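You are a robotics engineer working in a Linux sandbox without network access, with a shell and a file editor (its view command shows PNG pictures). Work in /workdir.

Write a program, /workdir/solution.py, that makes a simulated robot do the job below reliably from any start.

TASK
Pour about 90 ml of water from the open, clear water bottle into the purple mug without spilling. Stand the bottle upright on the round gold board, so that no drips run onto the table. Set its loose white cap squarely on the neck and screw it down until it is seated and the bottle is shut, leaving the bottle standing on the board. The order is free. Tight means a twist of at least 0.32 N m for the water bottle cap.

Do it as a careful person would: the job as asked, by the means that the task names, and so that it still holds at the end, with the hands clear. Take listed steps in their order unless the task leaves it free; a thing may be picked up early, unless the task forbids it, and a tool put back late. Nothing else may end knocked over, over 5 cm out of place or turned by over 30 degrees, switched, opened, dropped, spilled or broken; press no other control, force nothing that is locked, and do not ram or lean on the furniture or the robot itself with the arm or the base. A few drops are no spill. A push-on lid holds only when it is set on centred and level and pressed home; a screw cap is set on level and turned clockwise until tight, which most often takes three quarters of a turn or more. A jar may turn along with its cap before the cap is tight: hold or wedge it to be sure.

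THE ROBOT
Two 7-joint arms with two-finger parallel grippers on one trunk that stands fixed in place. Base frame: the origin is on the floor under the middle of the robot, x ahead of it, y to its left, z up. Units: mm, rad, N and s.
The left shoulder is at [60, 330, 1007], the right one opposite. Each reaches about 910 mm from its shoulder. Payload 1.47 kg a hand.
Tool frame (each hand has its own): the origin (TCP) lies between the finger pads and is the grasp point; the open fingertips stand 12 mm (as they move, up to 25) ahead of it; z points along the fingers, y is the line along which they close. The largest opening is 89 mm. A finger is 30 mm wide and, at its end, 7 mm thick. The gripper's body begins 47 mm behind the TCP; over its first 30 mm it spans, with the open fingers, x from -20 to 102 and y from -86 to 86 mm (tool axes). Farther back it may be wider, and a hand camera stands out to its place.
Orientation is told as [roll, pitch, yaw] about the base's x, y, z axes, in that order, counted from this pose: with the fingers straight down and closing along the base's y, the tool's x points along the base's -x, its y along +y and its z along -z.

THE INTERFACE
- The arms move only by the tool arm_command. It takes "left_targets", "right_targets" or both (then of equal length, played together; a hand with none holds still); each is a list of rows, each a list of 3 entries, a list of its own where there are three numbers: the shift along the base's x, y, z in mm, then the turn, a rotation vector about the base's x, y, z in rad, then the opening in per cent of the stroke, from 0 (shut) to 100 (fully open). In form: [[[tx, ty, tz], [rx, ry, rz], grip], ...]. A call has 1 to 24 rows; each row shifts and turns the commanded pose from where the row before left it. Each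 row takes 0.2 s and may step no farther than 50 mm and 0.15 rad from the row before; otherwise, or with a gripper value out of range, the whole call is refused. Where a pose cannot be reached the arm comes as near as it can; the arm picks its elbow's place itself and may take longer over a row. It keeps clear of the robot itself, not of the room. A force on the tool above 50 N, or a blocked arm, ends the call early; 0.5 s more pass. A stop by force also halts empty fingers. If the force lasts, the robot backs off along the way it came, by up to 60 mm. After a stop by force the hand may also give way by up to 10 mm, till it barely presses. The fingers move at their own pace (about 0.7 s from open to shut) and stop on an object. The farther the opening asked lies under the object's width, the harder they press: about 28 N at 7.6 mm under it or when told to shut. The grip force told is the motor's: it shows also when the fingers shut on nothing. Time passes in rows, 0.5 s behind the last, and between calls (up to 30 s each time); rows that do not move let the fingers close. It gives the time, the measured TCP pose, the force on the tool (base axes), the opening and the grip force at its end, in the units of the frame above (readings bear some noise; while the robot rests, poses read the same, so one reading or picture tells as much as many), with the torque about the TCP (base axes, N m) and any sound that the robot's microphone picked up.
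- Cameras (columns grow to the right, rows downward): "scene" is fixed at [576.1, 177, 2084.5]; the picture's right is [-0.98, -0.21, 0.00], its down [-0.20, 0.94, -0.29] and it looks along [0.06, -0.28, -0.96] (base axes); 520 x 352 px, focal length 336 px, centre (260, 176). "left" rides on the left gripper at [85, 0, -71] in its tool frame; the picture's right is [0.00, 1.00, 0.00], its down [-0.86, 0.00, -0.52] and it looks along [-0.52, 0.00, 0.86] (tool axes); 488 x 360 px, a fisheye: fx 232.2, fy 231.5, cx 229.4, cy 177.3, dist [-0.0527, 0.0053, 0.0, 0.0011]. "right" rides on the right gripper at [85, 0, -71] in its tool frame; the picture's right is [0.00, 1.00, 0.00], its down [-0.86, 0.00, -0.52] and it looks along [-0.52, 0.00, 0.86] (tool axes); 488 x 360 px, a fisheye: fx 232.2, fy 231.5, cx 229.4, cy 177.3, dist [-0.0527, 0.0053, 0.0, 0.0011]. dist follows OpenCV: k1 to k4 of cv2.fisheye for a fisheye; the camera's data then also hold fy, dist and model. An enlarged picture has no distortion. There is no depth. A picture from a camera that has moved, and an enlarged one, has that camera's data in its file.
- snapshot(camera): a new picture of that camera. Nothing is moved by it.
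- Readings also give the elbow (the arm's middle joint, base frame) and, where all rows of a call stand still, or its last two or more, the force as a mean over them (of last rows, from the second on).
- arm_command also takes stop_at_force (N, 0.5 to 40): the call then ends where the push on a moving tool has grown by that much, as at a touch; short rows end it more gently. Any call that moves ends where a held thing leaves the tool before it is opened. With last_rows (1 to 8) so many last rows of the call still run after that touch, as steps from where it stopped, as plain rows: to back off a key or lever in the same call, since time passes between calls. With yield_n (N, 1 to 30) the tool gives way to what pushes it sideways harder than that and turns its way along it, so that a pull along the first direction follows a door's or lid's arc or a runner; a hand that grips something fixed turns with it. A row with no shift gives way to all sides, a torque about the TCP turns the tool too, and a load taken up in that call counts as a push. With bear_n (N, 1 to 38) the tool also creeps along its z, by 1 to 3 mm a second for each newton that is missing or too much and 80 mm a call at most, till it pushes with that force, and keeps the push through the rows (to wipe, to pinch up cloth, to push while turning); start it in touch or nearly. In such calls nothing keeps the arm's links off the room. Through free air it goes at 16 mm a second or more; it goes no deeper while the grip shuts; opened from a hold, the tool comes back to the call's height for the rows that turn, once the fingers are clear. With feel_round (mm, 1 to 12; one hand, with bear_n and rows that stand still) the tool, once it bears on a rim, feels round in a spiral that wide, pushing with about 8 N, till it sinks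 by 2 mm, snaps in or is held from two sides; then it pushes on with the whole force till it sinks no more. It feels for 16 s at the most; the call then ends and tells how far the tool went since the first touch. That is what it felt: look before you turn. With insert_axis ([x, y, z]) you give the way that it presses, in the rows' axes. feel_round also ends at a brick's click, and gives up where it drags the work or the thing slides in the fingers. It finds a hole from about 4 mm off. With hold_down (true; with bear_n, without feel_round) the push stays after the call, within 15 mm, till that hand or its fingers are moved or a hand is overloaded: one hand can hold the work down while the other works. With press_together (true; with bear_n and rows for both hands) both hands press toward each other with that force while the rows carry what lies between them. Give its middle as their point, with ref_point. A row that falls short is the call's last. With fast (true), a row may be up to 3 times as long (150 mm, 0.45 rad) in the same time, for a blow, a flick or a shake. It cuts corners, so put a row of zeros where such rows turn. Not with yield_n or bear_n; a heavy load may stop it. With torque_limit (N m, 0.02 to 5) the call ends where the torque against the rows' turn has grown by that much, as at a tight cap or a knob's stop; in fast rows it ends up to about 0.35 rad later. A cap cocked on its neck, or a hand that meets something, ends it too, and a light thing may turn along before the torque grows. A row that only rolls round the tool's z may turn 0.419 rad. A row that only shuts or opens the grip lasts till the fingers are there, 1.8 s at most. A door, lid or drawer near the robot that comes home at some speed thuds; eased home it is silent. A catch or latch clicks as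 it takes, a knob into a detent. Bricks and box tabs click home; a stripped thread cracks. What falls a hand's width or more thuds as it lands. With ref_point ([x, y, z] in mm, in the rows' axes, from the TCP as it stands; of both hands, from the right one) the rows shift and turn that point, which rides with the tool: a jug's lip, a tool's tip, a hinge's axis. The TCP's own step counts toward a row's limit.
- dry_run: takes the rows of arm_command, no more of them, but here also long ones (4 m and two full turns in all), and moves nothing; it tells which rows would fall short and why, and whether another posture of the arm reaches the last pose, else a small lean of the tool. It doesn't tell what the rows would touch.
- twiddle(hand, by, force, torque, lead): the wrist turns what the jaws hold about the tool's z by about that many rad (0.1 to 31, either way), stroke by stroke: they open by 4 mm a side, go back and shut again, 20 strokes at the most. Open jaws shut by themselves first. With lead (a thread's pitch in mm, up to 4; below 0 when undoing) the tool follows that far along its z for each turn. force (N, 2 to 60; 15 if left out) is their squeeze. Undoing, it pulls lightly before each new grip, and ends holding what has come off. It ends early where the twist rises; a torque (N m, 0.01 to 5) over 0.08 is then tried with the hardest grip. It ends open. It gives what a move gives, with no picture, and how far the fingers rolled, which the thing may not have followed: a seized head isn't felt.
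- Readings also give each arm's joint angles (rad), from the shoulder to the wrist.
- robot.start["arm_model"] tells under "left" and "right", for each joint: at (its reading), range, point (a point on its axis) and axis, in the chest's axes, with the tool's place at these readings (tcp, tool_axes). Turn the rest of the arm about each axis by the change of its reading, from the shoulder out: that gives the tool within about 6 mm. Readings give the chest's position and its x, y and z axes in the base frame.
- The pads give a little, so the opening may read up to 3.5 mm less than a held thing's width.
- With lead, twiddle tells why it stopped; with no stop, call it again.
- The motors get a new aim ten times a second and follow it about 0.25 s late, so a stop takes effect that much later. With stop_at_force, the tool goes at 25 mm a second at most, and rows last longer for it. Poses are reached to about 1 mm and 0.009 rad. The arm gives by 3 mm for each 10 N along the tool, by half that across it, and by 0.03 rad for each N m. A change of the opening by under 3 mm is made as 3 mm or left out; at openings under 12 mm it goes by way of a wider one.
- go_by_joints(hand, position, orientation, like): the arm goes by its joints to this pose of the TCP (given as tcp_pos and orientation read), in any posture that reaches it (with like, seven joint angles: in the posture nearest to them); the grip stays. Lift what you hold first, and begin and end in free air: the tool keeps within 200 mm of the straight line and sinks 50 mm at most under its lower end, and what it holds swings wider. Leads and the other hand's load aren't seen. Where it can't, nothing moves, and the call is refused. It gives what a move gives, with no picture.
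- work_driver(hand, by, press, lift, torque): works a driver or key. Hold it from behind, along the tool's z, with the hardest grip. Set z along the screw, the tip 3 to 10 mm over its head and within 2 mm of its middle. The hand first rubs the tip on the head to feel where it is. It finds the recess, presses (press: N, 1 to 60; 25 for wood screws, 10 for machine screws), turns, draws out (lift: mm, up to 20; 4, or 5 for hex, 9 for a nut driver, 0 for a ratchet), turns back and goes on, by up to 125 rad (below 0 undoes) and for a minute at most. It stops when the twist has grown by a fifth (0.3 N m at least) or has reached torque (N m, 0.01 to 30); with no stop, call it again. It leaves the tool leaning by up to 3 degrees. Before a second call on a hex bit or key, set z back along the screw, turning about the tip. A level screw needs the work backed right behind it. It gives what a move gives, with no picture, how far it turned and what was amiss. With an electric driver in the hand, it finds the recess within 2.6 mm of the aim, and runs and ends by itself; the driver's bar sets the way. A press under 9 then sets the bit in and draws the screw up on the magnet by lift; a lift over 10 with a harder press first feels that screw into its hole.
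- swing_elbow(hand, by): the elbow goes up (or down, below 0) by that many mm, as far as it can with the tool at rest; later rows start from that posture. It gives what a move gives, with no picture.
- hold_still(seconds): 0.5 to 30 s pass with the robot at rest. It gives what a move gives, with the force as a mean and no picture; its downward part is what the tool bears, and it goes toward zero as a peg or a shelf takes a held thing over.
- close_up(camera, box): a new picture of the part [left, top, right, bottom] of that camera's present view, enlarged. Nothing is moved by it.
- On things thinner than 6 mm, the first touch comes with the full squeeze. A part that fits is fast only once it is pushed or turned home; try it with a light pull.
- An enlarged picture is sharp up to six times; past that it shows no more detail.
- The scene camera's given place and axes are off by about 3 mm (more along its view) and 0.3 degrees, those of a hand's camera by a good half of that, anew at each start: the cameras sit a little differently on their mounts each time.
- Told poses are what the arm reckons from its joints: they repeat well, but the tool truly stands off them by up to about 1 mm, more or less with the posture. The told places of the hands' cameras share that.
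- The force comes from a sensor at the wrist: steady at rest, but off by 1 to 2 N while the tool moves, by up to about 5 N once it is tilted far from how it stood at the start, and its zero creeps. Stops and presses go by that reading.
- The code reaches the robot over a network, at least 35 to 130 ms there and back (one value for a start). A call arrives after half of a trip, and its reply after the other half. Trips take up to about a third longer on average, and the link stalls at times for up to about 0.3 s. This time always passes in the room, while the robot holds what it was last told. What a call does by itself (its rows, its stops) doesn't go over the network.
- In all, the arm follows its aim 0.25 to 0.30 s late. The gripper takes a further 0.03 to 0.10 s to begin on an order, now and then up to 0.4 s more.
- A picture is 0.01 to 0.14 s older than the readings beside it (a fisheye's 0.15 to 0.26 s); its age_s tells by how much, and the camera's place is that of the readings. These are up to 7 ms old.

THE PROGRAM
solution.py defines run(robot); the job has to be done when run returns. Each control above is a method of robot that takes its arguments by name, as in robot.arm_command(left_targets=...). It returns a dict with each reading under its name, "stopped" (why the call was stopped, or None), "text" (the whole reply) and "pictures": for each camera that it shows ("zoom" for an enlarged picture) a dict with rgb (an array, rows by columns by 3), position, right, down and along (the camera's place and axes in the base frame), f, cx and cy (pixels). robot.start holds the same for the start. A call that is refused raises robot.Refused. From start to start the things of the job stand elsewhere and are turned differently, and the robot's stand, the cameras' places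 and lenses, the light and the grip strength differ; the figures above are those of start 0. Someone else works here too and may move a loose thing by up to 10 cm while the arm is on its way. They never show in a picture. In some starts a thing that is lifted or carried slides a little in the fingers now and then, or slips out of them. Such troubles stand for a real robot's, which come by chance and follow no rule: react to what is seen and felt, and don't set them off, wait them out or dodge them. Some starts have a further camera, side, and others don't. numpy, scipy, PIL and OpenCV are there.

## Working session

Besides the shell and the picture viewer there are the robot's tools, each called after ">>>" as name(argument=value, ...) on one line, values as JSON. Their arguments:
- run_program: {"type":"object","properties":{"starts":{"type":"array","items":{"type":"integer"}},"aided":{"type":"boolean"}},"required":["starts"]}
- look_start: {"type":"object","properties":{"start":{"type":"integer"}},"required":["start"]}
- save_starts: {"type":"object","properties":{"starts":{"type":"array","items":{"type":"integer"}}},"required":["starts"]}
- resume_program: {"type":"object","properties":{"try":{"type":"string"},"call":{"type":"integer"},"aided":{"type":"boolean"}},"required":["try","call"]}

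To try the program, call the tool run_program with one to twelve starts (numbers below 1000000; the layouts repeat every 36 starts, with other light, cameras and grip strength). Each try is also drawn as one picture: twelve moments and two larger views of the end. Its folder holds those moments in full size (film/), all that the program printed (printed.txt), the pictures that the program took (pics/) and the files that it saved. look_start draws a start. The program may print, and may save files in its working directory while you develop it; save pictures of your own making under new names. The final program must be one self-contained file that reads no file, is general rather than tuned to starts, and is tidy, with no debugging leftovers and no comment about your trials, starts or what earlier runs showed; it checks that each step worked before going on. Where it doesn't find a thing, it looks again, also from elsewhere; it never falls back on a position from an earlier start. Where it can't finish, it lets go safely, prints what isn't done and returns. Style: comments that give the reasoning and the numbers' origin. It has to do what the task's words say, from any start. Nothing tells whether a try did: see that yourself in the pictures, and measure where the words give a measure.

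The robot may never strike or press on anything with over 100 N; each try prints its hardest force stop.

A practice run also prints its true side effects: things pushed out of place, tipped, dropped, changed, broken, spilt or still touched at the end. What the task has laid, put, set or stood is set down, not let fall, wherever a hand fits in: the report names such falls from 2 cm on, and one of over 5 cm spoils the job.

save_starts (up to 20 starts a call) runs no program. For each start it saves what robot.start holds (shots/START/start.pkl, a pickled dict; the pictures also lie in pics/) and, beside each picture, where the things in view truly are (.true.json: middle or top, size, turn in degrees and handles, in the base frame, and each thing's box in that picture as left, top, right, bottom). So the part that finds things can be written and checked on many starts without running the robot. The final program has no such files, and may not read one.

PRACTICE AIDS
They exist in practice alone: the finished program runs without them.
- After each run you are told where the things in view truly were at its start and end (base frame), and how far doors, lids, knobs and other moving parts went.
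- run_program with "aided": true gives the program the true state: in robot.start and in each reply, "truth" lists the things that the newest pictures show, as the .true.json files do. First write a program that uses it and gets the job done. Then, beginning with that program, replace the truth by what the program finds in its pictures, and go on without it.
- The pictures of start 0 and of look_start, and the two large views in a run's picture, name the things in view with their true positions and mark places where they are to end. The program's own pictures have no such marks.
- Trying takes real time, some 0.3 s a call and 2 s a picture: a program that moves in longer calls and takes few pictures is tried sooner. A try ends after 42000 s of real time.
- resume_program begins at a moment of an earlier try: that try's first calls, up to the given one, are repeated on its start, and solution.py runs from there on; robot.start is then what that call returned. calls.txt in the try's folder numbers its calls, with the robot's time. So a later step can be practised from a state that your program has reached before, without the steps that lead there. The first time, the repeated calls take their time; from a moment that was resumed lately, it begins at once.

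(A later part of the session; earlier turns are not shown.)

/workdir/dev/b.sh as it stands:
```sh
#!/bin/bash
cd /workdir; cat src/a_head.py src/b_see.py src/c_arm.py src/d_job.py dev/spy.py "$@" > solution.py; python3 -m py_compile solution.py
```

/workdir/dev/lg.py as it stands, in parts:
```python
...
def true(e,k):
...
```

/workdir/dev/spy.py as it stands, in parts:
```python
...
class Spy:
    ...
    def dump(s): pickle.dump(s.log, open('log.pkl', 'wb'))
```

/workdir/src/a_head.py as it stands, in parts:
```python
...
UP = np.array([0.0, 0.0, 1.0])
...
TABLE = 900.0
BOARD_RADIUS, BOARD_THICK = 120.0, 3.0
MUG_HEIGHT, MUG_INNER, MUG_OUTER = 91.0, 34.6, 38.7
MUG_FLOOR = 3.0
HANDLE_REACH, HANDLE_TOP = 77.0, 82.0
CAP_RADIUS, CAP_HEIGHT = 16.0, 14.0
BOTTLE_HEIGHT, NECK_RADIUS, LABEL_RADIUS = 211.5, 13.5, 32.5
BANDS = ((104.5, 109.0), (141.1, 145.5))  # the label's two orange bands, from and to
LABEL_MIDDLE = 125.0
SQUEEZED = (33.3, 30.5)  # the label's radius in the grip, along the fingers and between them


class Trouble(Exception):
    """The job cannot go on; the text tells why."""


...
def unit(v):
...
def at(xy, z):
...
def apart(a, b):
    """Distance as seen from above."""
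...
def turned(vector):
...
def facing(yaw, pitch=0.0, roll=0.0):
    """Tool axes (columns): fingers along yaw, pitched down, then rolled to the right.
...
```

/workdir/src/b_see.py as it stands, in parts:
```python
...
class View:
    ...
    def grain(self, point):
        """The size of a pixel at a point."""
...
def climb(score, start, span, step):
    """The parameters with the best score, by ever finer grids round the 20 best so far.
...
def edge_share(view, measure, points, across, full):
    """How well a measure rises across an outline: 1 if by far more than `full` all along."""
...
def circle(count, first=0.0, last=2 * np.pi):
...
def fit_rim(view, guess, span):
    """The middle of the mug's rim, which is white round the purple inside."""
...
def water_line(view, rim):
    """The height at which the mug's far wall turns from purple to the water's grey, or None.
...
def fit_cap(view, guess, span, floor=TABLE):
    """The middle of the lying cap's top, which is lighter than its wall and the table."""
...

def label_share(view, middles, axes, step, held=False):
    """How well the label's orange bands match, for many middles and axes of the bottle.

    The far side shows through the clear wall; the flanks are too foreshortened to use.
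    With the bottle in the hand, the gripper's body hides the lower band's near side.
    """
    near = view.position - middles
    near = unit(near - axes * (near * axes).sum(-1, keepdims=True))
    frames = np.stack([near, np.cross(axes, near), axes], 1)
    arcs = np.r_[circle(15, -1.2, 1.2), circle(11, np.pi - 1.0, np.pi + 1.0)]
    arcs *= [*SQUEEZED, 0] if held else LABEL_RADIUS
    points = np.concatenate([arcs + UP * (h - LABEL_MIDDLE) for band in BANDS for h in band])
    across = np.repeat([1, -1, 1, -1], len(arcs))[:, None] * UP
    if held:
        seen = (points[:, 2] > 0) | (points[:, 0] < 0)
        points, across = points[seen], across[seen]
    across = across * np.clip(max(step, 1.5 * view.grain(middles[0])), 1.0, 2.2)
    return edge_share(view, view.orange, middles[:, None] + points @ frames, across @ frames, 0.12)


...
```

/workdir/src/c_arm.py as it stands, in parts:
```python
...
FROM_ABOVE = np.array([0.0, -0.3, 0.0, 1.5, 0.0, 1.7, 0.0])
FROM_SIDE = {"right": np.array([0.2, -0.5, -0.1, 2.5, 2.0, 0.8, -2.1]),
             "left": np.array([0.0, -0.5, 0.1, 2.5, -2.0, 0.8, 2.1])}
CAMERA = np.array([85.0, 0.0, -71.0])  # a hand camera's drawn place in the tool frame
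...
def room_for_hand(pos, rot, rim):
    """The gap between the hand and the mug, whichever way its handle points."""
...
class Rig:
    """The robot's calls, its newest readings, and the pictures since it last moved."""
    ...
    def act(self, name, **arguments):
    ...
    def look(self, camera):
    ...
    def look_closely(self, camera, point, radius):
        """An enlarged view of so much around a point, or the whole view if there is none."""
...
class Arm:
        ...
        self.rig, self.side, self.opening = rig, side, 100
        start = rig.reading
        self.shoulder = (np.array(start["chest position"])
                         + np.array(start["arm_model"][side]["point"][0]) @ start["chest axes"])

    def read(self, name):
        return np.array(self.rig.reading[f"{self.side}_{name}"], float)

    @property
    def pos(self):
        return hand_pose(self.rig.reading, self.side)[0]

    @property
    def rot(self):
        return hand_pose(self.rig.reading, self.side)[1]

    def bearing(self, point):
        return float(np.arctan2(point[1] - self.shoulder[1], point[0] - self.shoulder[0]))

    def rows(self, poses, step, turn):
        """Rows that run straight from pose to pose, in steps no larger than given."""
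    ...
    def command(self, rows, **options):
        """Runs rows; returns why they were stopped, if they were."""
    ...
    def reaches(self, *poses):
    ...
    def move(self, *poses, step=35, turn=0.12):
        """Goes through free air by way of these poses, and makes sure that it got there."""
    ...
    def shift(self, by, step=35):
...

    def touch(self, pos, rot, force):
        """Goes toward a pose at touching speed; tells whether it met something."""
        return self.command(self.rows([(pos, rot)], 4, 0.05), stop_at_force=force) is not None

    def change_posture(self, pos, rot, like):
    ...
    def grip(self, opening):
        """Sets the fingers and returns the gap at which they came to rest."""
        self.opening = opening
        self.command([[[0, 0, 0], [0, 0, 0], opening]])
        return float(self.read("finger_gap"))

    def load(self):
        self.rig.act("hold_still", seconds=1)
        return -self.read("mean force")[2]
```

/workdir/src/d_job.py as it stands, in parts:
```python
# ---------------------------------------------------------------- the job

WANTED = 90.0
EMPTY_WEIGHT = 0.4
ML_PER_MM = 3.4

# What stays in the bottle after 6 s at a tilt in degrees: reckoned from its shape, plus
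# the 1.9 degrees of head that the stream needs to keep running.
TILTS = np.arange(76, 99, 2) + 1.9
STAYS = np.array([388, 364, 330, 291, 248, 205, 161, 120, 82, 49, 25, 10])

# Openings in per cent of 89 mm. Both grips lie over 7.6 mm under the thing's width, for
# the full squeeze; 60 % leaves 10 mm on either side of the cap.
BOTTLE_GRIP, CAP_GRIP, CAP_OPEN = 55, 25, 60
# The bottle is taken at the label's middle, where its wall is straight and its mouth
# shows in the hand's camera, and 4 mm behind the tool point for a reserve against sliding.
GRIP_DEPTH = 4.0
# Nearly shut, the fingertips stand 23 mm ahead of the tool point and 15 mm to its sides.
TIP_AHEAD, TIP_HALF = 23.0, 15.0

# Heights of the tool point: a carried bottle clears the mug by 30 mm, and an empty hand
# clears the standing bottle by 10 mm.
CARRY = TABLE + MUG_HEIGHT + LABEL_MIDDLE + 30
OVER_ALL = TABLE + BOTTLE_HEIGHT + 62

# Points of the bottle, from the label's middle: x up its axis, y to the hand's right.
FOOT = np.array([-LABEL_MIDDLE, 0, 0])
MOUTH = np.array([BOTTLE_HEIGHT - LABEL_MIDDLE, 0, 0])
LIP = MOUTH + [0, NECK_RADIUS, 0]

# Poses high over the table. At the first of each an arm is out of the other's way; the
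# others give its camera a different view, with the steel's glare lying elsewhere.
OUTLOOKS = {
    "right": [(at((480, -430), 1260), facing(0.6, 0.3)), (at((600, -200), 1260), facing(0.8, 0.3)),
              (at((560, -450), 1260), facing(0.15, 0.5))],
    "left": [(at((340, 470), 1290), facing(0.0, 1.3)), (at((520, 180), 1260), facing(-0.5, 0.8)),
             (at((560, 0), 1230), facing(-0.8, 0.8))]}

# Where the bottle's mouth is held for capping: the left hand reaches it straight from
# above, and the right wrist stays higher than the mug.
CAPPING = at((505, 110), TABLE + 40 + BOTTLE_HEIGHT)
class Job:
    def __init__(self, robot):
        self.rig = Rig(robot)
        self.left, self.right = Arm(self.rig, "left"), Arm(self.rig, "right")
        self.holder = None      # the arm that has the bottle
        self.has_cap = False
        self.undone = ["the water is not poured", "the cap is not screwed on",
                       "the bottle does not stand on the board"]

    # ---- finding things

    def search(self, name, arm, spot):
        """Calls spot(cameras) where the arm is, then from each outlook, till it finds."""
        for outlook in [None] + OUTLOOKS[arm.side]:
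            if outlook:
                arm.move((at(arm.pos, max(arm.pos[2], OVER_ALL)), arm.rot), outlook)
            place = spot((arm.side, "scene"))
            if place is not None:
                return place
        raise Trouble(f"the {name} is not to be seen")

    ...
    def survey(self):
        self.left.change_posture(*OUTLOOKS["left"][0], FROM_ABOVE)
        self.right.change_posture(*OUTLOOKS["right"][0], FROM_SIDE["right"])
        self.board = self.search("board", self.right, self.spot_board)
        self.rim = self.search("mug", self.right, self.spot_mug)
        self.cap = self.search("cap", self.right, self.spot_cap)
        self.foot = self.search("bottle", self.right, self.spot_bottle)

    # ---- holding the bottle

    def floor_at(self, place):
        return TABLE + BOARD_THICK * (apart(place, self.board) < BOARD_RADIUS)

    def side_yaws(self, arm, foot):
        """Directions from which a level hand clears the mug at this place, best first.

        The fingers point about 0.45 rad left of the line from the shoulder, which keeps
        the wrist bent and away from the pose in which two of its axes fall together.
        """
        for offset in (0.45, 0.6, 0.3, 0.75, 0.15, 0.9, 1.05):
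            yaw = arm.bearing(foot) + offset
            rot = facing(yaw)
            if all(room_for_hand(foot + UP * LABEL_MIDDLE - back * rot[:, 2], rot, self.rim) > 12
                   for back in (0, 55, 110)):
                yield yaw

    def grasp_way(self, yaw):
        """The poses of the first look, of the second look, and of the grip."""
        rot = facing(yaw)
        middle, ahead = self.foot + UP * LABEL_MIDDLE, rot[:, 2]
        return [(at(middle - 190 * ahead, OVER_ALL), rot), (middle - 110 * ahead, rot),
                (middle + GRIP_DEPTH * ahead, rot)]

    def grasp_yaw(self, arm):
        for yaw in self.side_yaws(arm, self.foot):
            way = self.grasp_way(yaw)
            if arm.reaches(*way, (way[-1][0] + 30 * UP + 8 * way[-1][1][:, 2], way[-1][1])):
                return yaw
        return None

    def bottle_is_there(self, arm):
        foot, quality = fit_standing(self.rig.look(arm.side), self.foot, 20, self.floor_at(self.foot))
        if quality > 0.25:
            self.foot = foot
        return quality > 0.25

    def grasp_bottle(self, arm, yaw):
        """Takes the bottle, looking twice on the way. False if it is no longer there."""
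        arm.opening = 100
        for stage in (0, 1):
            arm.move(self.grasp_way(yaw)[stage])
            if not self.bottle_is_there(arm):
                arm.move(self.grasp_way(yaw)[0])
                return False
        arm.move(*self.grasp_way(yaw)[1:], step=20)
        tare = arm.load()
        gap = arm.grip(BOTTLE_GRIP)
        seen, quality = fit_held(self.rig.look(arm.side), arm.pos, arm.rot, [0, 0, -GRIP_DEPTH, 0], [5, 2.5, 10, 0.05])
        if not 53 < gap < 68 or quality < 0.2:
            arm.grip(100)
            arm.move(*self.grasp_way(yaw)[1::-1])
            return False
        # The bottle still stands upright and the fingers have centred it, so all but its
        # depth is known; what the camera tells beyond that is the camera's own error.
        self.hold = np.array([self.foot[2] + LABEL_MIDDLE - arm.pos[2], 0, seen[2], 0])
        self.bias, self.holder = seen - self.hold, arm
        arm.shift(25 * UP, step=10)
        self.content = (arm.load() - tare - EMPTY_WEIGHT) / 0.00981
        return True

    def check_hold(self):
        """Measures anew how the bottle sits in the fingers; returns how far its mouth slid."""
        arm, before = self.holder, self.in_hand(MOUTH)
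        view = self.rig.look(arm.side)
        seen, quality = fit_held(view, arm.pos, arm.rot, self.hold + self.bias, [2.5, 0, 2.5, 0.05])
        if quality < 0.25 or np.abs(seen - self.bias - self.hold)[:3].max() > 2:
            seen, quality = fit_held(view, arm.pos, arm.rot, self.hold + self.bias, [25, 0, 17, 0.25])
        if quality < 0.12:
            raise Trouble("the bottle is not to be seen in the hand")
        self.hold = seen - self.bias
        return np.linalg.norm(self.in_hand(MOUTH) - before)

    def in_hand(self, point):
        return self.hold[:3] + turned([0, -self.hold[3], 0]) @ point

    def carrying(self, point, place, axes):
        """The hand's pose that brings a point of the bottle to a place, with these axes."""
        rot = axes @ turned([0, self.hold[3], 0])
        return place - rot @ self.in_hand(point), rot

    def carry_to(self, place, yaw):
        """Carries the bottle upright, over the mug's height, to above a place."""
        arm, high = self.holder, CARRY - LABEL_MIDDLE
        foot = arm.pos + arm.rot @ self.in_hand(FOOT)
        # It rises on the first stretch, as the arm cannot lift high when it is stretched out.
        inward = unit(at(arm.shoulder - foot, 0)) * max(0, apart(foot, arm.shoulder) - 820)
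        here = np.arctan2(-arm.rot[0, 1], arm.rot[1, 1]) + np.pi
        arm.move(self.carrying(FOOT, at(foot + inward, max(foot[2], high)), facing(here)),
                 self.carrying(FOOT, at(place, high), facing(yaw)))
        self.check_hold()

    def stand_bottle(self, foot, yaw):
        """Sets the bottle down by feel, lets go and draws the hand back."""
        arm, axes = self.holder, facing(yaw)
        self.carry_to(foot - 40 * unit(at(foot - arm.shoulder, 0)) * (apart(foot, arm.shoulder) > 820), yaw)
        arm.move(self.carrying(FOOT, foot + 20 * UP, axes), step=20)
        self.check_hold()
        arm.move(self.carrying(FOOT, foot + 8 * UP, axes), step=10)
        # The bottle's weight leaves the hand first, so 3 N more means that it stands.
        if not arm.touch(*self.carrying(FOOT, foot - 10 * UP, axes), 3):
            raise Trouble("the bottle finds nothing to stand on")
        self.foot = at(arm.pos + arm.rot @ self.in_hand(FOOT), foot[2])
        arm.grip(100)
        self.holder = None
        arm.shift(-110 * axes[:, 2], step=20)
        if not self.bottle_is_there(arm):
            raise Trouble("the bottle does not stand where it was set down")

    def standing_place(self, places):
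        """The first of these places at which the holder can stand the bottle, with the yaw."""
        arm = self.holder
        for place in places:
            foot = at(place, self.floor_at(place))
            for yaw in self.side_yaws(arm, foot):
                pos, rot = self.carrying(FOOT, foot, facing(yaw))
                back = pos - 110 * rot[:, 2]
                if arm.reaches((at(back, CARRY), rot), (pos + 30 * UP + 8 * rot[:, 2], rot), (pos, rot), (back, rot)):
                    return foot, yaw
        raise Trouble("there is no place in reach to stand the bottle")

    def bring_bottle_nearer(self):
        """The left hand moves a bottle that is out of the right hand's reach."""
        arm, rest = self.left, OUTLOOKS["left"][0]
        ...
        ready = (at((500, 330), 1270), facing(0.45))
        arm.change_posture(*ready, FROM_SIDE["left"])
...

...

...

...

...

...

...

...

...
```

```bash
cd /workdir && python3 - <<'E'
p='src/a_head.py'; s=open(p).read()
s=s.replace('SQUEEZED = (33.3, 30.5)  # the label\'s radius in the grip, along the fingers and between them\n','')
s=s.replace('MUG_FLOOR = 3.0\n','')
s=s.replace('''    """The job cannot go on; the text tells why."""
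''','''    """The job cannot go on as planned; the text tells why."""
''')
open(p,'w').write(s)

p='src/b_see.py'; s=open(p).read()
a=s.index('def label_share(')
s=s[:a]+'''def label_share(view, middles, axes, step, gap=None):
    """How well the label's orange bands match, for many middles and axes of the bottle.

    The far side shows through the clear wall; the flanks are too foreshortened to use.
    Between fingers at a gap the thin wall goes oval (1.1 mm of it is each pad's give),
    and the gripper's body hides the lower band's near side.
    """
    near = view.position - middles
    near = unit(near - axes * (near * axes).sum(-1, keepdims=True))
    frames = np.stack([near, np.cross(axes, near), axes], 1)
    arcs = np.r_[circle(15, -1.2, 1.2), circle(11, np.pi - 1.0, np.pi + 1.0)]
    arcs *= [LABEL_RADIUS + 0.6, gap / 2 + 1.1, 0] if gap else LABEL_RADIUS
    points = np.concatenate([arcs + UP * (h - LABEL_MIDDLE) for band in BANDS for h in band])
    across = np.repeat([1, -1, 1, -1], len(arcs))[:, None] * UP
    if gap:
        seen = (points[:, 2] > 0) | (points[:, 0] < 0)
        points, across = points[seen], across[seen]
    across = across * np.clip(max(step, 1.5 * view.grain(middles[0])), 1.0, 2.2)
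    return edge_share(view, view.orange, middles[:, None] + points @ frames, across @ frames, 0.12)


def fit_standing(view, guess, span, floor=TABLE):
    """The foot of the standing bottle."""
    def score(trials, step):
        middles = np.c_[trials, np.full(len(trials), floor + LABEL_MIDDLE)]
        return label_share(view, middles, np.tile(UP, (len(trials), 1)), step)

    xy, quality = climb(score, guess[:2], [span, span], [2, 2])
    return at(xy, floor), quality


def swung(angle):
    """The tool's x axis, turned about the line along which the fingers close."""
    return np.stack([np.cos(angle), 0 * angle, np.sin(angle)], -1)


def fit_held_bottle(view, pos, rot, gap, guess, span):
    """How the bottle sits in the hand: its label's middle (tool x, y, z) and its swing."""
    def score(trials, step):
        return label_share(view, pos + trials[:, :3] @ rot.T, swung(trials[:, 3]) @ rot.T, step, gap)

    return climb(score, guess, span, [2, 2, 2, 0.04])


def fit_held_cap(view, pos, rot, guess, span):
    """How the cap sits in the hand: its top's middle (tool x, y, z) and its swing."""
    ring = circle(60)

    def score(trials, step):
        outward = (ring[:, :1] * swung(trials[:, 3])[:, None] + ring * [0, 1, 0]) @ rot.T
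        points = pos + trials[:, None, :3] @ rot.T + (CAP_RADIUS - 0.3) * outward
        return edge_share(view, -view.light, points, outward * max(step, 0.5), 0.15)

    return climb(score, guess, span, [1.5, 1.5, 1.5, 0.06])


'''
open(p,'w').write(s)

s=open('src/d_job.py').read()
a=s.index('    # ---- holding the bottle')
head='''# ---------------------------------------------------------------- the job

WANTED = 90.0
# The mug, measured with known amounts: the water line as water_line sees it lies 3.7 mm
# high for none, and rises 1 mm for each 3.36 ml.
LINE_ZERO, ML_PER_MM = 3.7, 3.36
EMPTY_WEIGHT = 0.34
# What the bottle can hold at a tilt in degrees, reckoned from its shape.
TILTS = np.arange(72, 99, 2)
HOLDS = np.array([425, 408, 388, 364, 330, 291, 248, 205, 161, 120, 82, 49, 25, 10])
# The stream dwindles long before that: after a 6 s pour of so many ml, so many more remain.
POURS, LAGS = [0, 10, 20, 45], [25, 37, 42, 45]

# Openings in per cent of 89 mm. Both grips lie over 7.6 mm under the thing's width, for
# the full squeeze; 60 % leaves 10 mm on either side of the cap, and 50 % leaves 6 mm.
BOTTLE_GRIP, CAP_GRIP, CAP_OPEN, CAP_LOOSE = 55, 25, 60, 50
# The bottle is taken at the label's middle, where its wall is straight and its mouth
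# shows in the hand's camera, and 4 mm behind the tool point for a reserve against sliding.
GRIP_DEPTH = 4.0
# Nearly shut, the fingertips stand 23 mm ahead of the tool point and 15 mm to its sides.
TIP_AHEAD, TIP_HALF = 23.0, 15.0
# The twist asked for is 0.32 N m; a third more covers the error of the wrist's sensor.
TWIST, THREAD_PITCH = 0.42, 2.7

# Heights of the tool point: a carried bottle clears the mug by 30 mm, and an empty hand
# clears the standing bottle by 10 mm.
CARRY = TABLE + MUG_HEIGHT + LABEL_MIDDLE + 30
OVER_ALL = TABLE + BOTTLE_HEIGHT + 62

# Points of the bottle, from the label's middle: x up its axis, y to the hand's right.
FOOT = np.array([-LABEL_MIDDLE, 0, 0])
MOUTH = np.array([BOTTLE_HEIGHT - LABEL_MIDDLE, 0, 0])
LIP = MOUTH + [0, NECK_RADIUS, 0]

# Poses high over the table. At the first of each an arm is out of the other's way; the
# others give its camera a different view, with the steel's glare lying elsewhere.
OUTLOOKS = {
    "right": [(at((480, -430), 1260), facing(0.6, 0.3)), (at((600, -200), 1260), facing(0.8, 0.3)),
              (at((560, -450), 1260), facing(0.15, 0.5))],
    "left": [(at((340, 470), 1290), facing(0.0, 1.3)), (at((520, 180), 1260), facing(-0.5, 0.8)),
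             (at((560, 0), 1230), facing(-0.8, 0.8))]}

# Where the bottle's mouth is held for capping: the left hand reaches it straight from
# above, and the right wrist stays higher than the mug.
CAPPING = at((505, 110), TABLE + 40 + BOTTLE_HEIGHT)
# Where the bottle waits while the cap is fetched, and the cap while the bottle is brought.
BOTTLE_WAITS, CAP_WAITS = (540, -480), at((430, 290), CAPPING[2] + 60)


class Job:
    def __init__(self, robot):
        self.rig = Rig(robot)
        self.left, self.right = Arm(self.rig, "left"), Arm(self.rig, "right")
        self.holder = None      # the arm that has the bottle
        self.has_cap = False
        self.poured, self.tight, self.on_board = 0.0, False, False

'''
find=s[s.index('    # ---- finding things'):a]
rest='''    # ---- holding the bottle

    def floor_at(self, place):
        return TABLE + BOARD_THICK * (apart(place, self.board) < BOARD_RADIUS)

    def side_yaws(self, arm, foot):
        """Directions from which a level hand clears the mug at this place, best first.

        The fingers point about 0.45 rad left of the line from the shoulder, which keeps
        the wrist bent and away from the pose in which two of its axes fall together.
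        """
        for offset in (0.45, 0.6, 0.3, 0.75, 0.15, 0.9, 1.05, 0.0, -0.15):
            yaw = arm.bearing(foot) + offset
            rot = facing(yaw)
            if all(room_for_hand(foot + UP * LABEL_MIDDLE - back * rot[:, 2], rot, self.rim) > 12
                   for back in (0, 55, 110)):
                yield yaw

    def grasp_way(self, foot, yaw):
        """The poses of the first look, of the second look, and of the grip."""
        rot = facing(yaw)
        middle, ahead = foot + UP * LABEL_MIDDLE, rot[:, 2]
        return [(at(middle - 190 * ahead, OVER_ALL), rot), (middle - 110 * ahead, rot),
                (middle + GRIP_DEPTH * ahead, rot)]

    def grasp_yaw(self, arm, foot):
        """The best direction for taking or standing the bottle at a place; None if out of reach."""
        for yaw in self.side_yaws(arm, foot):
            way = self.grasp_way(foot, yaw)
            pos, rot = way[-1]
            if arm.reaches(*way, (pos + 30 * UP + 8 * rot[:, 2], rot)):
                return yaw
        return None

    def bottle_is_there(self, arm):
        foot, quality = fit_standing(self.rig.look(arm.side), self.foot, 20, self.floor_at(self.foot))
        if quality > 0.25:
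            self.foot = foot
        return quality > 0.25

    def see_bottle_in_hand(self, arm, guess, span):
        return fit_held_bottle(self.rig.look(arm.side), arm.pos, arm.rot, arm.gap, guess, span)

    def grasp_bottle(self, arm, yaw):
        """Takes the bottle, looking twice on the way. False if it is no longer there."""
        arm.opening = 100
        for stage in (0, 1):
            arm.move(self.grasp_way(self.foot, yaw)[stage])
            if not self.bottle_is_there(arm):
                arm.move(self.grasp_way(self.foot, yaw)[0])
                return False
        way = self.grasp_way(self.foot, yaw)
        arm.move(*way[1:], step=20)
        tare = arm.load()
        arm.grip(BOTTLE_GRIP)
        seen, quality = self.see_bottle_in_hand(arm, [0, 0, -GRIP_DEPTH, 0], [4, 2, 10, 0.04])
        if not 51 < arm.gap < 68 or quality < 0.35:
            arm.grip(100)
            arm.move(way[1], way[0])
            return False
        # The bottle still stands upright and the fingers have centred it, so all but its
        # depth is known; what the camera tells beyond that is the camera's own error.
        self.hold = np.array([self.foot[2] + LABEL_MIDDLE - arm.pos[2], 0, seen[2], 0])
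        self.bias, self.holder = seen - self.hold, arm
        arm.shift(25 * UP, step=10)
        self.content = (arm.load() - tare - EMPTY_WEIGHT) / 0.00981
        return True

    def check_hold(self):
        """Measures anew how the bottle sits in the fingers, as it may have slid."""
        seen, quality = self.see_bottle_in_hand(self.holder, self.hold + self.bias, [16, 0, 12, 0.2])
        if quality < 0.2:
            raise Trouble("the bottle is not to be seen in the hand")
        self.hold = seen - self.bias

    def in_hand(self, point):
        return self.hold[:3] + turned([0, -self.hold[3], 0]) @ point

    def place_of(self, point):
        return self.holder.pos + self.holder.rot @ self.in_hand(point)

    def carrying(self, point, place, axes):
        """The hand's pose that brings a point of the bottle to a place, with these axes."""
        rot = axes @ turned([0, self.hold[3], 0])
        return place - rot @ self.in_hand(point), rot

    def within_lift(self, place):
        """A place drawn toward the shoulder: stretched out farther, the arm cannot lift high."""
        shoulder = self.holder.shoulder
        return place + unit(at(shoulder - place, 0)) * max(0, apart(place, shoulder) - 820)

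    def lift_bottle(self):
        """Raises the bottle over the mug's height, and only then sets it upright."""
        arm = self.holder
        yaw = np.arctan2(*arm.rot[1::-1, 2])
        pos = at(self.within_lift(arm.pos), max(arm.pos[2], CARRY - self.hold[0]))
        arm.move((pos, arm.rot), (pos, facing(yaw) @ turned([0, self.hold[3], 0])))

    def carry_to(self, place, yaw):
        self.lift_bottle()
        self.holder.move(self.carrying(FOOT, self.within_lift(at(place, CARRY - LABEL_MIDDLE)), facing(yaw)))
        self.check_hold()

    def set_bottle_down(self, foot, yaw):
        """Lowers the bottle by feel, lets go and draws the hand back."""
        arm, axes = self.holder, facing(yaw)
        arm.move(self.carrying(FOOT, foot + 25 * UP, axes), step=20)
        self.check_hold()
        arm.move(self.carrying(FOOT, foot + 8 * UP, axes), step=10)
        # The table takes over the bottle's weight, which is under 3.5 N.
        if not arm.touch(*self.carrying(FOOT, foot - 10 * UP, axes), 3):
            raise Trouble("the bottle finds nothing to stand on")
        self.foot = at(self.place_of(FOOT), foot[2])
        arm.grip(100)
        self.holder = None
        way = self.grasp_way(self.foot, yaw)
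        arm.move(way[1], step=20)
        stands = self.bottle_is_there(arm)
        arm.move(way[0])
        if not stands:
            raise Trouble("the bottle does not stand where it was set down")

    def handover_places(self):
        """Places for the right hand to take over the bottle, the nearest to both arms first.

        Between the things of the job there is table for certain, and no clutter. The
        bottle must stand either wholly on the board or wholly beside it.
        """
        places = [self.foot + a * (self.cap - self.foot) + b * (self.board - self.foot)
                  for a in np.arange(0, 1, 0.08) for b in np.arange(0, 1.01 - a, 0.08)]
        places = [at(p, self.floor_at(p)) for p in places if apart(p, self.cap) > 85
                  and apart(p, self.rim) > 160 and abs(apart(p, self.board) - BOARD_RADIUS) > 45]
        return sorted(places, key=lambda p: max(apart(p, arm.shoulder) for arm in (self.left, self.right)))

    def bring_bottle_nearer(self):
        """The left hand moves a bottle that the right hand cannot take where it stands."""
        left, right = self.left, self.right
        right.go_over(OUTLOOKS["right"][0])
        places = [p for p in self.handover_places()[:12] if self.grasp_yaw(right, p) is not None]
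        ready = (at((500, 330), 1270), facing(0.45))
        left.change_posture(*ready, FROM_SIDE["left"])
        yaw = self.grasp_yaw(left, self.foot)
        goal = next(((p, y) for p in places if (y := self.grasp_yaw(left, p)) is not None), None)
        if yaw is None or goal is None:
            raise Trouble("the bottle is out of reach")
        if self.grasp_bottle(left, yaw):
            self.carry_to(*goal)
            self.set_bottle_down(*goal)
        left.go_over(ready)
        left.change_posture(*OUTLOOKS["left"][0], FROM_ABOVE)

    def take_bottle(self):
        for _ in range(5):
            yaw = self.grasp_yaw(self.right, self.foot)
            if yaw is None:
                self.bring_bottle_nearer()
            elif self.grasp_bottle(self.right, yaw):
                return
            self.foot = self.search("bottle", self.right, self.spot_bottle)
        raise Trouble("the bottle could not be taken")

    # ---- pouring

    def pouring(self, yaw, tilt):
        """The pose for a tilt in degrees, with the lip low over the mug.

        The lip stays 14 mm short of the middle, as the stream leaves it forward. Its
        heights keep the bottle's shoulder 5 mm clear of the rim and of the handle.
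        """
        height = np.interp(tilt, [60, 70, 76, 80, 85, 90, 95], [80, 48, 34, 26, 19, 14, 11])
        lip = self.rim + height * UP - 14 * facing(yaw)[:, 1]
        return self.carrying(LIP, lip, facing(yaw, 0, np.radians(tilt)))

    def peering(self, yaw):
        """The pose in which the camera looks past the bottle, steeply into the mug.

        The bottle leans by 57 degrees, at which even a nearly full one does not run.
        """
        rot = facing(yaw, 0.3, 0.96)
        return self.rim - rot @ (CAMERA + 200 * unit([-0.42, 0.57, 0.70])), rot

    def pouring_yaw(self):
        arm = self.right
        for offset in (0.55, 0.7, 0.4, 0.85, 0.25, 1.0, 1.2):
            yaw = arm.bearing(self.rim) + offset
            peer = self.peering(yaw)
            if arm.reaches((at(peer[0], CARRY), facing(yaw)), peer,
                           *(self.pouring(yaw, tilt) for tilt in (60, 80, 98))):
                return yaw
        raise Trouble("the mug is out of reach")

    def go_to_mug(self):
        """Goes to where it can look into the mug; returns the hand's yaw."""
        self.lift_bottle()
        yaw = self.pouring_yaw()
        pos, rot = self.peering(yaw)
        self.carry_to(pos, yaw)
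        self.right.move((at(pos, CARRY), rot), (pos, rot))
        return yaw

    def measure_water(self):
        """Notes where the mug is and what it holds. False if it is no longer there."""
        view = self.rig.look_closely("right", self.rim, 52)
        rim, quality = fit_rim(view, self.rim, 15)
        if quality < 0.65:
            return False
        self.rim, line = rim, water_line(view, rim)
        if line is not None:
            self.poured = max(line - LINE_ZERO, 0) * ML_PER_MM
        return True

    def tip(self, yaw, amount):
        """Pours about so much and comes back to look into the mug; returns the tilt reached.

        At 66 degrees no water runs yet, and half of the rim shows: if the mug is not
        there any more, nothing is poured and the tilt is None.
        """
        arm, reached = self.right, None
        arm.move(self.pouring(yaw, 60), self.pouring(yaw, 66))
        self.check_hold()
        rim, quality = fit_rim(self.rig.look("right"), self.rim, 12)
        if quality > 0.3 and apart(rim, self.rim) < 7:
            tilt = np.interp(amount + np.interp(amount, POURS, LAGS) - self.content, -HOLDS, TILTS)
            way = [self.pouring(yaw, t) for t in (60, 66, 70, *np.linspace(74, tilt - 1.5, 7), tilt)]
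            arm.move(*way[1:])
            self.rig.act("hold_still", seconds=5.5)
            reached = np.degrees(np.arccos((arm.rot @ swung(self.hold[3]))[2]))
            arm.move(*way[-3::-2])
        arm.move(self.peering(yaw))
        return reached

    def pour(self):
        """Pours in two or three goes, and reads the mug's water line after each.

        The weight tells the content only to about 30 ml, so the first go is a small one.
        From then on the tilt at which the stream dwindled tells what the bottle holds.
        """
        yaw, before, tilt = self.go_to_mug(), self.poured, None
        for _ in range(14):
            if not self.measure_water():
                self.lift_bottle()
                self.rim = self.search("mug", self.right, self.spot_mug)
                yaw = self.go_to_mug()
                continue
            missing = WANTED - self.poured
            if missing < 5:
                return self.lift_bottle()
            if tilt is not None:
                self.content = np.interp(tilt, TILTS, HOLDS) + np.interp(self.poured - before, POURS, LAGS)
            before, tilt = self.poured, self.tip(yaw, min(40, missing - 0.1 * missing))
        raise Trouble("the mug does not fill")

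    # ---- the cap

    def cap_way(self, yaw, lean):
        """The poses of the first look, of the second look, and of the grip.

        The fingertips' lower corner ends 3 mm over the table. The more the hand leans,
        the nearer to that corner the cap has to lie to be held by most of its height.
        """
        rot, outward = facing(yaw, np.pi / 2 - lean), facing(yaw)[:, 2]
        beyond = np.clip(2.5 / np.tan(lean + 1e-6), 5, TIP_HALF)
        pos = self.cap - beyond * outward - (CAP_HEIGHT - 3) * UP - rot @ [-TIP_HALF, 0, TIP_AHEAD]
        return [(pos + 110 * UP - 50 * outward, rot), (pos + 30 * UP - 5 * outward, rot), (pos, rot)]

    def cap_approach(self):
        """The most upright hand that reaches the cap and clears the mug, as yaw and lean."""
        for lean in np.radians([0, 12, 24, 36, 48]):
            for offset in (0, 0.4, -0.4, 0.8, -0.8, 1.2, -1.2):
                yaw = self.left.bearing(self.cap) + offset
                way = self.cap_way(yaw, lean)
                if all(room_for_hand(*pose, self.rim) > 10 for pose in way):
                    if self.left.reaches(*way, (way[1][0] + 15 * facing(yaw)[:, 2], way[1][1])):
                        return yaw, lean
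                    break
        raise Trouble("the cap is out of reach")

    def cap_is_there(self):
        view = self.rig.look_closely("left", self.cap, 45)
        cap, quality = fit_cap(view, self.cap, 18, self.floor_at(self.cap))
        if quality > 0.7:
            self.cap = cap
        return quality > 0.7

    def see_cap_in_hand(self, guess, span):
        arm = self.left
        view = self.rig.look_closely("left", arm.pos + arm.rot @ guess[:3], 30)
        return fit_held_cap(view, arm.pos, arm.rot, guess, span)

    def grasp_cap(self):
        """Takes the cap, looking twice on the way. False if it is no longer there."""
        arm = self.left
        yaw, lean = self.cap_approach()
        arm.opening = CAP_OPEN
        for stage in (0, 1):
            arm.move(self.cap_way(yaw, lean)[stage])
            if not self.cap_is_there():
                arm.move(self.cap_way(yaw, lean)[0])
                return False
        way = self.cap_way(yaw, lean)
        arm.move(*way[1:], step=10)
        arm.grip(CAP_GRIP)
        # As with the bottle, the cap's pose is known while it still lies on the table.
        self.cap_hold = np.r_[arm.rot.T @ (self.cap - arm.pos) * [1, 0, 1], lean]
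        seen, quality = self.see_cap_in_hand(self.cap_hold, [4.5, 1.5, 4.5, 0.06])
        self.cap_bias, self.has_cap = seen - self.cap_hold, 28 < arm.gap < 35 and quality > 0.5
        if not self.has_cap:
            arm.grip(CAP_OPEN)
        arm.move(way[1], way[0])
        return self.has_cap

    def take_cap(self):
        self.carry_to(BOTTLE_WAITS, 0.2)
        for _ in range(5):
            if self.grasp_cap():
                return
            self.cap = self.search("cap", self.left, self.spot_cap)
        raise Trouble("the cap could not be taken")

    def check_cap_hold(self):
        seen, quality = self.see_cap_in_hand(self.cap_hold + self.cap_bias, [9, 0, 9, 0.36])
        if quality > 0.5:
            self.cap_hold = seen - self.cap_bias

    def cap_top(self):
        return self.left.pos + self.left.rot @ self.cap_hold[:3]

    def bringing_cap(self, top):
        """The left hand's pose that holds the cap level, with its top at a place."""
        rot = facing(self.left.bearing(CAPPING), np.pi / 2 - self.cap_hold[3])
        return top - rot @ self.cap_hold[:3], rot

    def cap_has_sunk(self):
        """Its top stands 14 mm over the mouth on the neck's rim, and 5 mm on the thread."""
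        return (self.cap_top() - self.place_of(MOUTH))[2] < 9.5

    def set_cap_on(self):
        """Brings both together and lets the cap find its way over the neck by feel."""
        left, right = self.left, self.right
        left.move(self.bringing_cap(CAP_WAITS))
        yaw = right.bearing(CAPPING) + 0.45
        self.carry_to(CAPPING, yaw)
        right.move(self.carrying(MOUTH, CAPPING, facing(yaw)))
        left.move(self.bringing_cap(at(CAPPING, CAP_WAITS[2])), self.bringing_cap(CAPPING + 35 * UP))
        # Each pair of fingers centres its load, so the aim is least sure across the pads.
        for along, across in ((0, 0), (4, 0), (-4, 0), (0, -4), (0, 4), (8, 0), (-8, 0)):
            self.check_hold()
            self.check_cap_hold()
            aim = self.place_of(MOUTH) + facing(yaw) @ [0, across, along]
            left.move(self.bringing_cap(aim + (CAP_HEIGHT + 7) * UP), step=15)
            met = left.touch(*self.bringing_cap(aim - 2 * UP), 4)
            if met and not self.cap_has_sunk():
                left.command([[[0, 0, 0], [0, 0, 0], CAP_GRIP]] * 2, bear_n=8, feel_round=5, insert_axis=[0, 0, -1])
            self.check_cap_hold()
            if met and self.cap_has_sunk():
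                return
            left.move(self.bringing_cap(at(self.cap_top(), aim[2] + CAP_HEIGHT + 12)), step=10)
        raise Trouble("the cap does not go over the neck")

    def screw_cap_down(self):
        """Takes a straight hold of the cap on the neck and turns it till it is tight."""
        left = self.left
        top = self.cap_top()
        left.grip(CAP_LOOSE)
        self.has_cap = False
        # The fingertips reach 10 mm down the cap, and so stay off the neck's collar.
        left.move((top + (TIP_AHEAD - 10) * UP, facing(left.bearing(CAPPING), np.pi / 2)))
        reply = self.rig.act("twiddle", hand="left", by=9, force=20, torque=TWIST, lead=THREAD_PITCH)
        # A cocked cap jams at once; a square one runs for most of a turn first.
        self.tight = "torque asked for" in (reply["stopped"] or "") and reply["fingers rolled"] > 3
        left.shift(45 * UP, step=15)
        left.move(OUTLOOKS["left"][0])
        if not self.tight:
            raise Trouble(f"the cap does not go tight: {reply['stopped']}")

    # ---- the board

    def place_on_board(self):
        """The place nearest the board's middle that the hand reaches, and its yaw.

        Up to 75 mm from the middle, the bottle's foot is still 12 mm inside the edge.
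        """
        ways = [self.holder.bearing(self.board) + np.pi + turn for turn in (0, -0.8, 0.8, -1.6, 1.6)]
        for off in range(0, 76, 15):
            for way in ways[:5 if off > 50 else 1]:
                foot = self.board + off * facing(way)[:, 2]
                if (yaw := self.grasp_yaw(self.holder, foot)) is not None:
                    return foot, yaw
        raise Trouble("the board is out of reach")

    def stand_on_board(self):
        self.lift_bottle()
        for _ in range(4):
            foot, yaw = self.place_on_board()
            self.carry_to(foot, yaw)
            board = self.search("board", self.holder, self.spot_board)
            if apart(board, self.board) < 20:
                break
            self.board = board
        self.carry_to(foot, yaw)
        self.set_bottle_down(foot, yaw)
        self.board = self.search("board", self.right, self.spot_board)
        self.on_board = apart(self.foot, self.board) < BOARD_RADIUS - LABEL_RADIUS

    def do(self):
        self.survey()
        self.take_bottle()
        self.pour()
        self.take_cap()
        self.set_cap_on()
        self.screw_cap_down()
        self.stand_on_board()
'''
find=find.replace('''                arm.move((at(arm.pos, max(arm.pos[2], OVER_ALL)), arm.rot), outlook)''','''                arm.go_over(outlook)''')
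open('src/d_job.py','w').write(head+find+rest)

p='src/c_arm.py'; s=open(p).read()
s=s.replace('''    def bearing(self, point):''','''    @property
    def gap(self):
        return float(self.read("finger_gap"))

    def bearing(self, point):''')
s=s.replace('''    def touch(self, pos, rot, force):''','''    def go_over(self, pose):
        """Goes to a high pose, rising over all things first."""
        self.move((at(self.pos, max(self.pos[2], OVER_ALL)), self.rot), pose)

    def touch(self, pos, rot, force):''')
s=s.replace('''        """Sets the fingers and returns the gap at which they came to rest."""
''','').replace('''        return float(self.read("finger_gap"))

    def load''','''
    def load''')
open(p,'w').write(s)
E
sed -n '/def grip/,$p' src/c_arm.py
cat > dev/x4.py <<'E'
def wrap(j, name, fn):
    f = getattr(j, name)
    def g(*a, **k):
        r = f(*a, **k); fn(r, *a); return r
    setattr(j, name, g)
def run(robot):
    S = Spy(robot); j = Job(S); N = dict(w=[], h=[], c=[], s=[], o=[])
    def note(k, v): N[k].append(v)
    def bh(r, arm, *a):
        h = r[0]; t = arm.rot.T @ (S.true('bottle') - arm.pos); e = h[:3] - 19.3 * swung(h[3]) - t
        note('h', (h[0], h[2], h[3] * 57, r[1], np.nan_to_num(np.hypot(e[0], e[2]))))
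    def ch(r, *a):
        h = r[0]; t = j.left.rot.T @ (S.true('cap') - j.left.pos); e = h[:3] + 7 * swung(h[3] + np.pi / 2) - t
        note('c', f'({h[0]:.0f},{h[2]:.0f},{h[3]*57:.0f}d q{r[1]:.2f} e{np.hypot(e[0], e[2]):.1f})')
    wrap(j, 'see_bottle_in_hand', bh); wrap(j, 'see_cap_in_hand', ch)
    wrap(j, 'measure_water', lambda r: note('w', round(j.poured) if r else 'gone'))
    wrap(j, 'tip', lambda r, *a: note('w', f'<{r:.1f}>' if r else 'skip'))
    wrap(j, 'cap_has_sunk', lambda r: note('s', round((j.cap_top() - j.place_of(MOUTH))[2], 1)))
    wrap(j, 'search', lambda r, n, *a: note('o', f'{n[:3]}{apart(r, S.true(n)):.0f}'))
    try: j.do()
    except Trouble as e: print('TROUBLE', e)
    finally:
        S.dump(); h = np.array(N['h']).reshape(-1, 5)
        print('W', *N['w'], '| S', *N['s'], '| tw', *[e['text'].split('rolled')[1][:7] for e in S.log if e['name'] == 'twiddle'], '|', *N['o'])
        if len(h): print('H', h[0, :3], h[-1, :3], f'q{h[:,3].min():.2f} e{h[:,4].max():.1f} C', *N['c'], j.tight, j.on_board)
E
dev/b.sh dev/x4.py
```

```text
    def grip(self, opening):
        self.opening = opening
        self.command([[[0, 0, 0], [0, 0, 0], opening]])

    def load(self):
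        self.rig.act("hold_still", seconds=1)
        return -self.read("mean force")[2]
```

>>> run_program(starts=[5,7,15,23,25,31], aided=true)

```text
start 5: the program ran to its end; ended at 189 s after 154 calls; force stops 0; side effects: none; picture: runs/015_start5/film.png
truly, at the start (base frame, mm): water bottle middle [914.0, 168.0, 1006.0], turned 122.0 degrees; purple mug middle [333.0, -92.0, 946.0], turned 156.0 degrees; gold cake board middle [897.0, -124.0, 901.0], turned -39.0 degrees; water bottle cap middle [544.0, 137.0, 907.0], turned -45.0 degrees
truly, at the end (base frame, mm): water bottle middle [897.0, -123.0, 1009.0], turned 90.0 degrees; purple mug middle [333.0, -92.0, 946.0], turned 156.0 degrees; gold cake board middle [897.0, -124.0, 901.0], turned -39.0 degrees; water bottle cap middle [897.0, -123.0, 1110.0], turned 11.0 degrees
truly, parts that move: gas lighter trigger slides from 0 (shut) to 6 (open) mm: -0 at the start, -0 to -0 on the way, -0 at the end
W 0 <87.7> 52 <89.5> 87 | S 12.8 3.9 | tw : 4.59
 | boa1 mug3 cap4 bot5 bot3 boa4 boa1
H [-1.   0.4  0. ] [-0.9 -2.4 -0.1] q0.48 e1.8 C (-5,18,5d q0.89 e8.0) (-7,20,7d q0.71 e10.2) (-7,20,10d q0.74 e10.0) True True

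start 7: the program ran to its end; ended at 165 s after 97 calls; force stops 0; side effects: none; picture: runs/015_start7/film.png
truly, at the start (base frame, mm): water bottle middle [597.0, 143.0, 1006.0], turned -10.0 degrees; purple mug middle [739.0, -191.0, 946.0], turned 63.0 degrees; gold cake board middle [814.0, 26.0, 901.0], turned 178.0 degrees; water bottle cap middle [638.0, -68.0, 907.0], turned 0.0 degrees
truly, at the end (base frame, mm): water bottle middle [817.0, 31.0, 1009.0], turned -44.0 degrees; purple mug middle [739.0, -191.0, 946.0], turned 63.0 degrees; gold cake board middle [814.0, 26.0, 901.0], turned 178.0 degrees; water bottle cap middle [817.0, 31.0, 1110.0], turned 60.0 degrees; shaker lid middle [385.0, 830.0, 1093.0], turned 0.0 degrees
truly, parts that move: gas lighter trigger slides from 0 (shut) to 6 (open) mm: -0 at the start, -0 to -0 on the way, -0 at the end
W 0 <91.4> 82 <91.3> 90 | S 16.7 6.7 | tw : 4.416 | boa8 mug2 cap2 bot3 boa12 boa8
H [ 0.8 -4.5 -0.1] [ -4.9 -16.9 -14.1] q0.22 e10.0 C (-6,20,18d q0.83 e7.4) (-7,21,19d q0.89 e7.3) (-7,21,22d q0.83 e9.4) True True

start 15: the program ran to its end; ended at 89 s after 67 calls; force stops 0; side effects: water bottle is still touched; picture: runs/015_start15/film.png
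truly, at the start (base frame, mm): water bottle middle [699.0, 218.0, 1006.0], turned 58.0 degrees; purple mug middle [473.0, -173.0, 946.0], turned 71.0 degrees; gold cake board middle [901.0, -58.0, 901.0], turned -78.0 degrees; water bottle cap middle [538.0, -68.0, 907.0], turned 0.0 degrees
truly, at the end (base frame, mm): water bottle middle [526.0, -483.0, 1134.0], turned -14.0 degrees; purple mug middle [473.0, -173.0, 946.0], turned 71.0 degrees; gold cake board middle [901.0, -58.0, 901.0], turned -78.0 degrees; water bottle cap middle [538.0, -68.0, 907.0], turned 0.0 degrees
truly, parts that move: gas lighter trigger slides from 0 (shut) to 6 (open) mm: -0 at the start, -0 to -0 on the way, -0 at the end
TROUBLE the left arm does not reach [ 340.  470. 1290.]
W 0 <86.9> 52 <88.4> 83 <88.1> 89 | S | tw | boa4 mug6 cap2 bot3
H [ 2.2 -5.5  0.3] [-41.   21.1   9.1] q0.25 e34.8 C False False

start 23: the program ran to its end; ended at 212 s after 158 calls; force stops 0; side effects: none; picture: runs/015_start23/film.png
truly, at the start (base frame, mm): water bottle middle [823.0, 276.0, 1006.0], turned 139.0 degrees; purple mug middle [803.0, -243.0, 946.0], turned -96.0 degrees; gold cake board middle [843.0, 72.0, 901.0], turned -8.0 degrees; water bottle cap middle [638.0, -68.0, 907.0], turned 0.0 degrees
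truly, at the end (base frame, mm): water bottle middle [843.0, 72.0, 1009.0], turned 121.0 degrees; purple mug middle [803.0, -243.0, 946.0], turned -96.0 degrees; gold cake board middle [843.0, 72.0, 901.0], turned -9.0 degrees; water bottle cap middle [843.0, 72.0, 1110.0], turned 87.0 degrees; shaker lid middle [385.0, 830.0, 1093.0], turned 0.0 degrees
truly, parts that move: gas lighter trigger slides from 0 (shut) to 6 (open) mm: -0 at the start, -0 to -0 on the way, -0 at the end
W 0 <86.3> 14 <88.5> 55 <90.0> 86 | S 12.2 2.0 | tw : 4.608 | boa1 mug3 cap2 bot10 bot12 boa1 boa1
H [ 2.  -5.2  0.1] [-0.8 -4.6  0. ] q0.57 e1.9 C (-6,18,17d q0.84 e6.2) (-8,21,23d q0.88 e9.5) (-7,21,32d q0.74 e9.1) True True

start 25: the program ran to its end; ended at 188 s after 149 calls; force stops 0; side effects: none; picture: runs/015_start25/film.png
truly, at the start (base frame, mm): water bottle middle [808.0, 214.0, 1006.0], turned -155.0 degrees; purple mug middle [555.0, -284.0, 946.0], turned 131.0 degrees; gold cake board middle [821.0, -76.0, 901.0], turned 156.0 degrees; water bottle cap middle [588.0, -118.0, 907.0], turned 0.0 degrees
truly, at the end (base frame, mm): water bottle middle [820.0, -75.0, 1009.0], turned -161.0 degrees; purple mug middle [555.0, -284.0, 946.0], turned 131.0 degrees; gold cake board middle [821.0, -76.0, 901.0], turned 156.0 degrees; water bottle cap middle [820.0, -75.0, 1110.0], turned 113.0 degrees; shaker lid middle [335.0, 780.0, 1093.0], turned 0.0 degrees; shaker cup middle [335.0, 780.0, 1005.0], turned 0.0 degrees
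truly, parts that move: gas lighter trigger slides from 0 (shut) to 6 (open) mm: -0 at the start, -0 to -0 on the way, -0 at the end
W 0 <86.7> 46 <88.5> 85 | S 7.5 5.0 | tw : 4.695 | boa1 mug2 cap2 bot6 bot3 boa1 boa1
H [ 0.6 -1.8 -0.1] [-2.4 -4.4 -1.6] q0.48 e5.3 C (-6,20,18d q0.82 e6.0) (-5,18,18d q0.81 e3.9) (-7,20,20d q0.92 e6.7) True True

start 31: the program ran to its end; ended at 222 s after 119 calls; force stops 0; side effects: water bottle/cap tipped; water bottle is still touched; picture: runs/015_start31/film.png
truly, at the start (base frame, mm): water bottle middle [614.0, 55.0, 1006.0], turned 2.0 degrees; purple mug middle [528.0, -254.0, 946.0], turned -171.0 degrees; gold cake board middle [803.0, 13.0, 901.0], turned -179.0 degrees
truly, at the end (base frame, mm): water bottle middle [506.0, 109.0, 1034.0], turned 19.0 degrees; purple mug middle [528.0, -254.0, 946.0], turned -171.0 degrees; gold cake board middle [803.0, 13.0, 901.0], turned -179.0 degrees; shaker lid middle [285.0, 830.0, 1093.0], turned 0.0 degrees; clear cake dome middle [732.0, 472.0, 949.0], turned 0.0 degrees; chocolate cake middle [732.0, 472.0, 934.0], turned 0.0 degrees
truly, parts that move: gas lighter trigger slides from 0 (shut) to 6 (open) mm: -0 at the start, -0 to -0 on the way, -0 at the end
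TROUBLE the cap does not go tight: the twist at the wrist rose to the torque asked for
W 0 <86.7> 0 <89.5> 47 <91.3> 84 <91.0> 88 | S 14.2 16.6 17.1 15.2 16.8 16.1 8.4 7.0 | tw : 2.845 | boa6 mug1 capnan bot2
H [ 0.8 -2.6  0.4] [-0.9 -2.4 -5.3] q0.40 e2.1 C (-4,15,-4d q0.75 e3.9) (-8,17,9d q0.68 e9.4) (-5,14,5d q0.87 e4.5) (-5,14,5d q0.87 e5.2) (-5,15,7d q0.86 e5.8) (-5,14,6d q0.89 e5.7) (-5,14,7d q0.89 e4.8) (-4,14,7d q0.89 e5.3) (-5,15,8d q0.87 e6.1) False False
```

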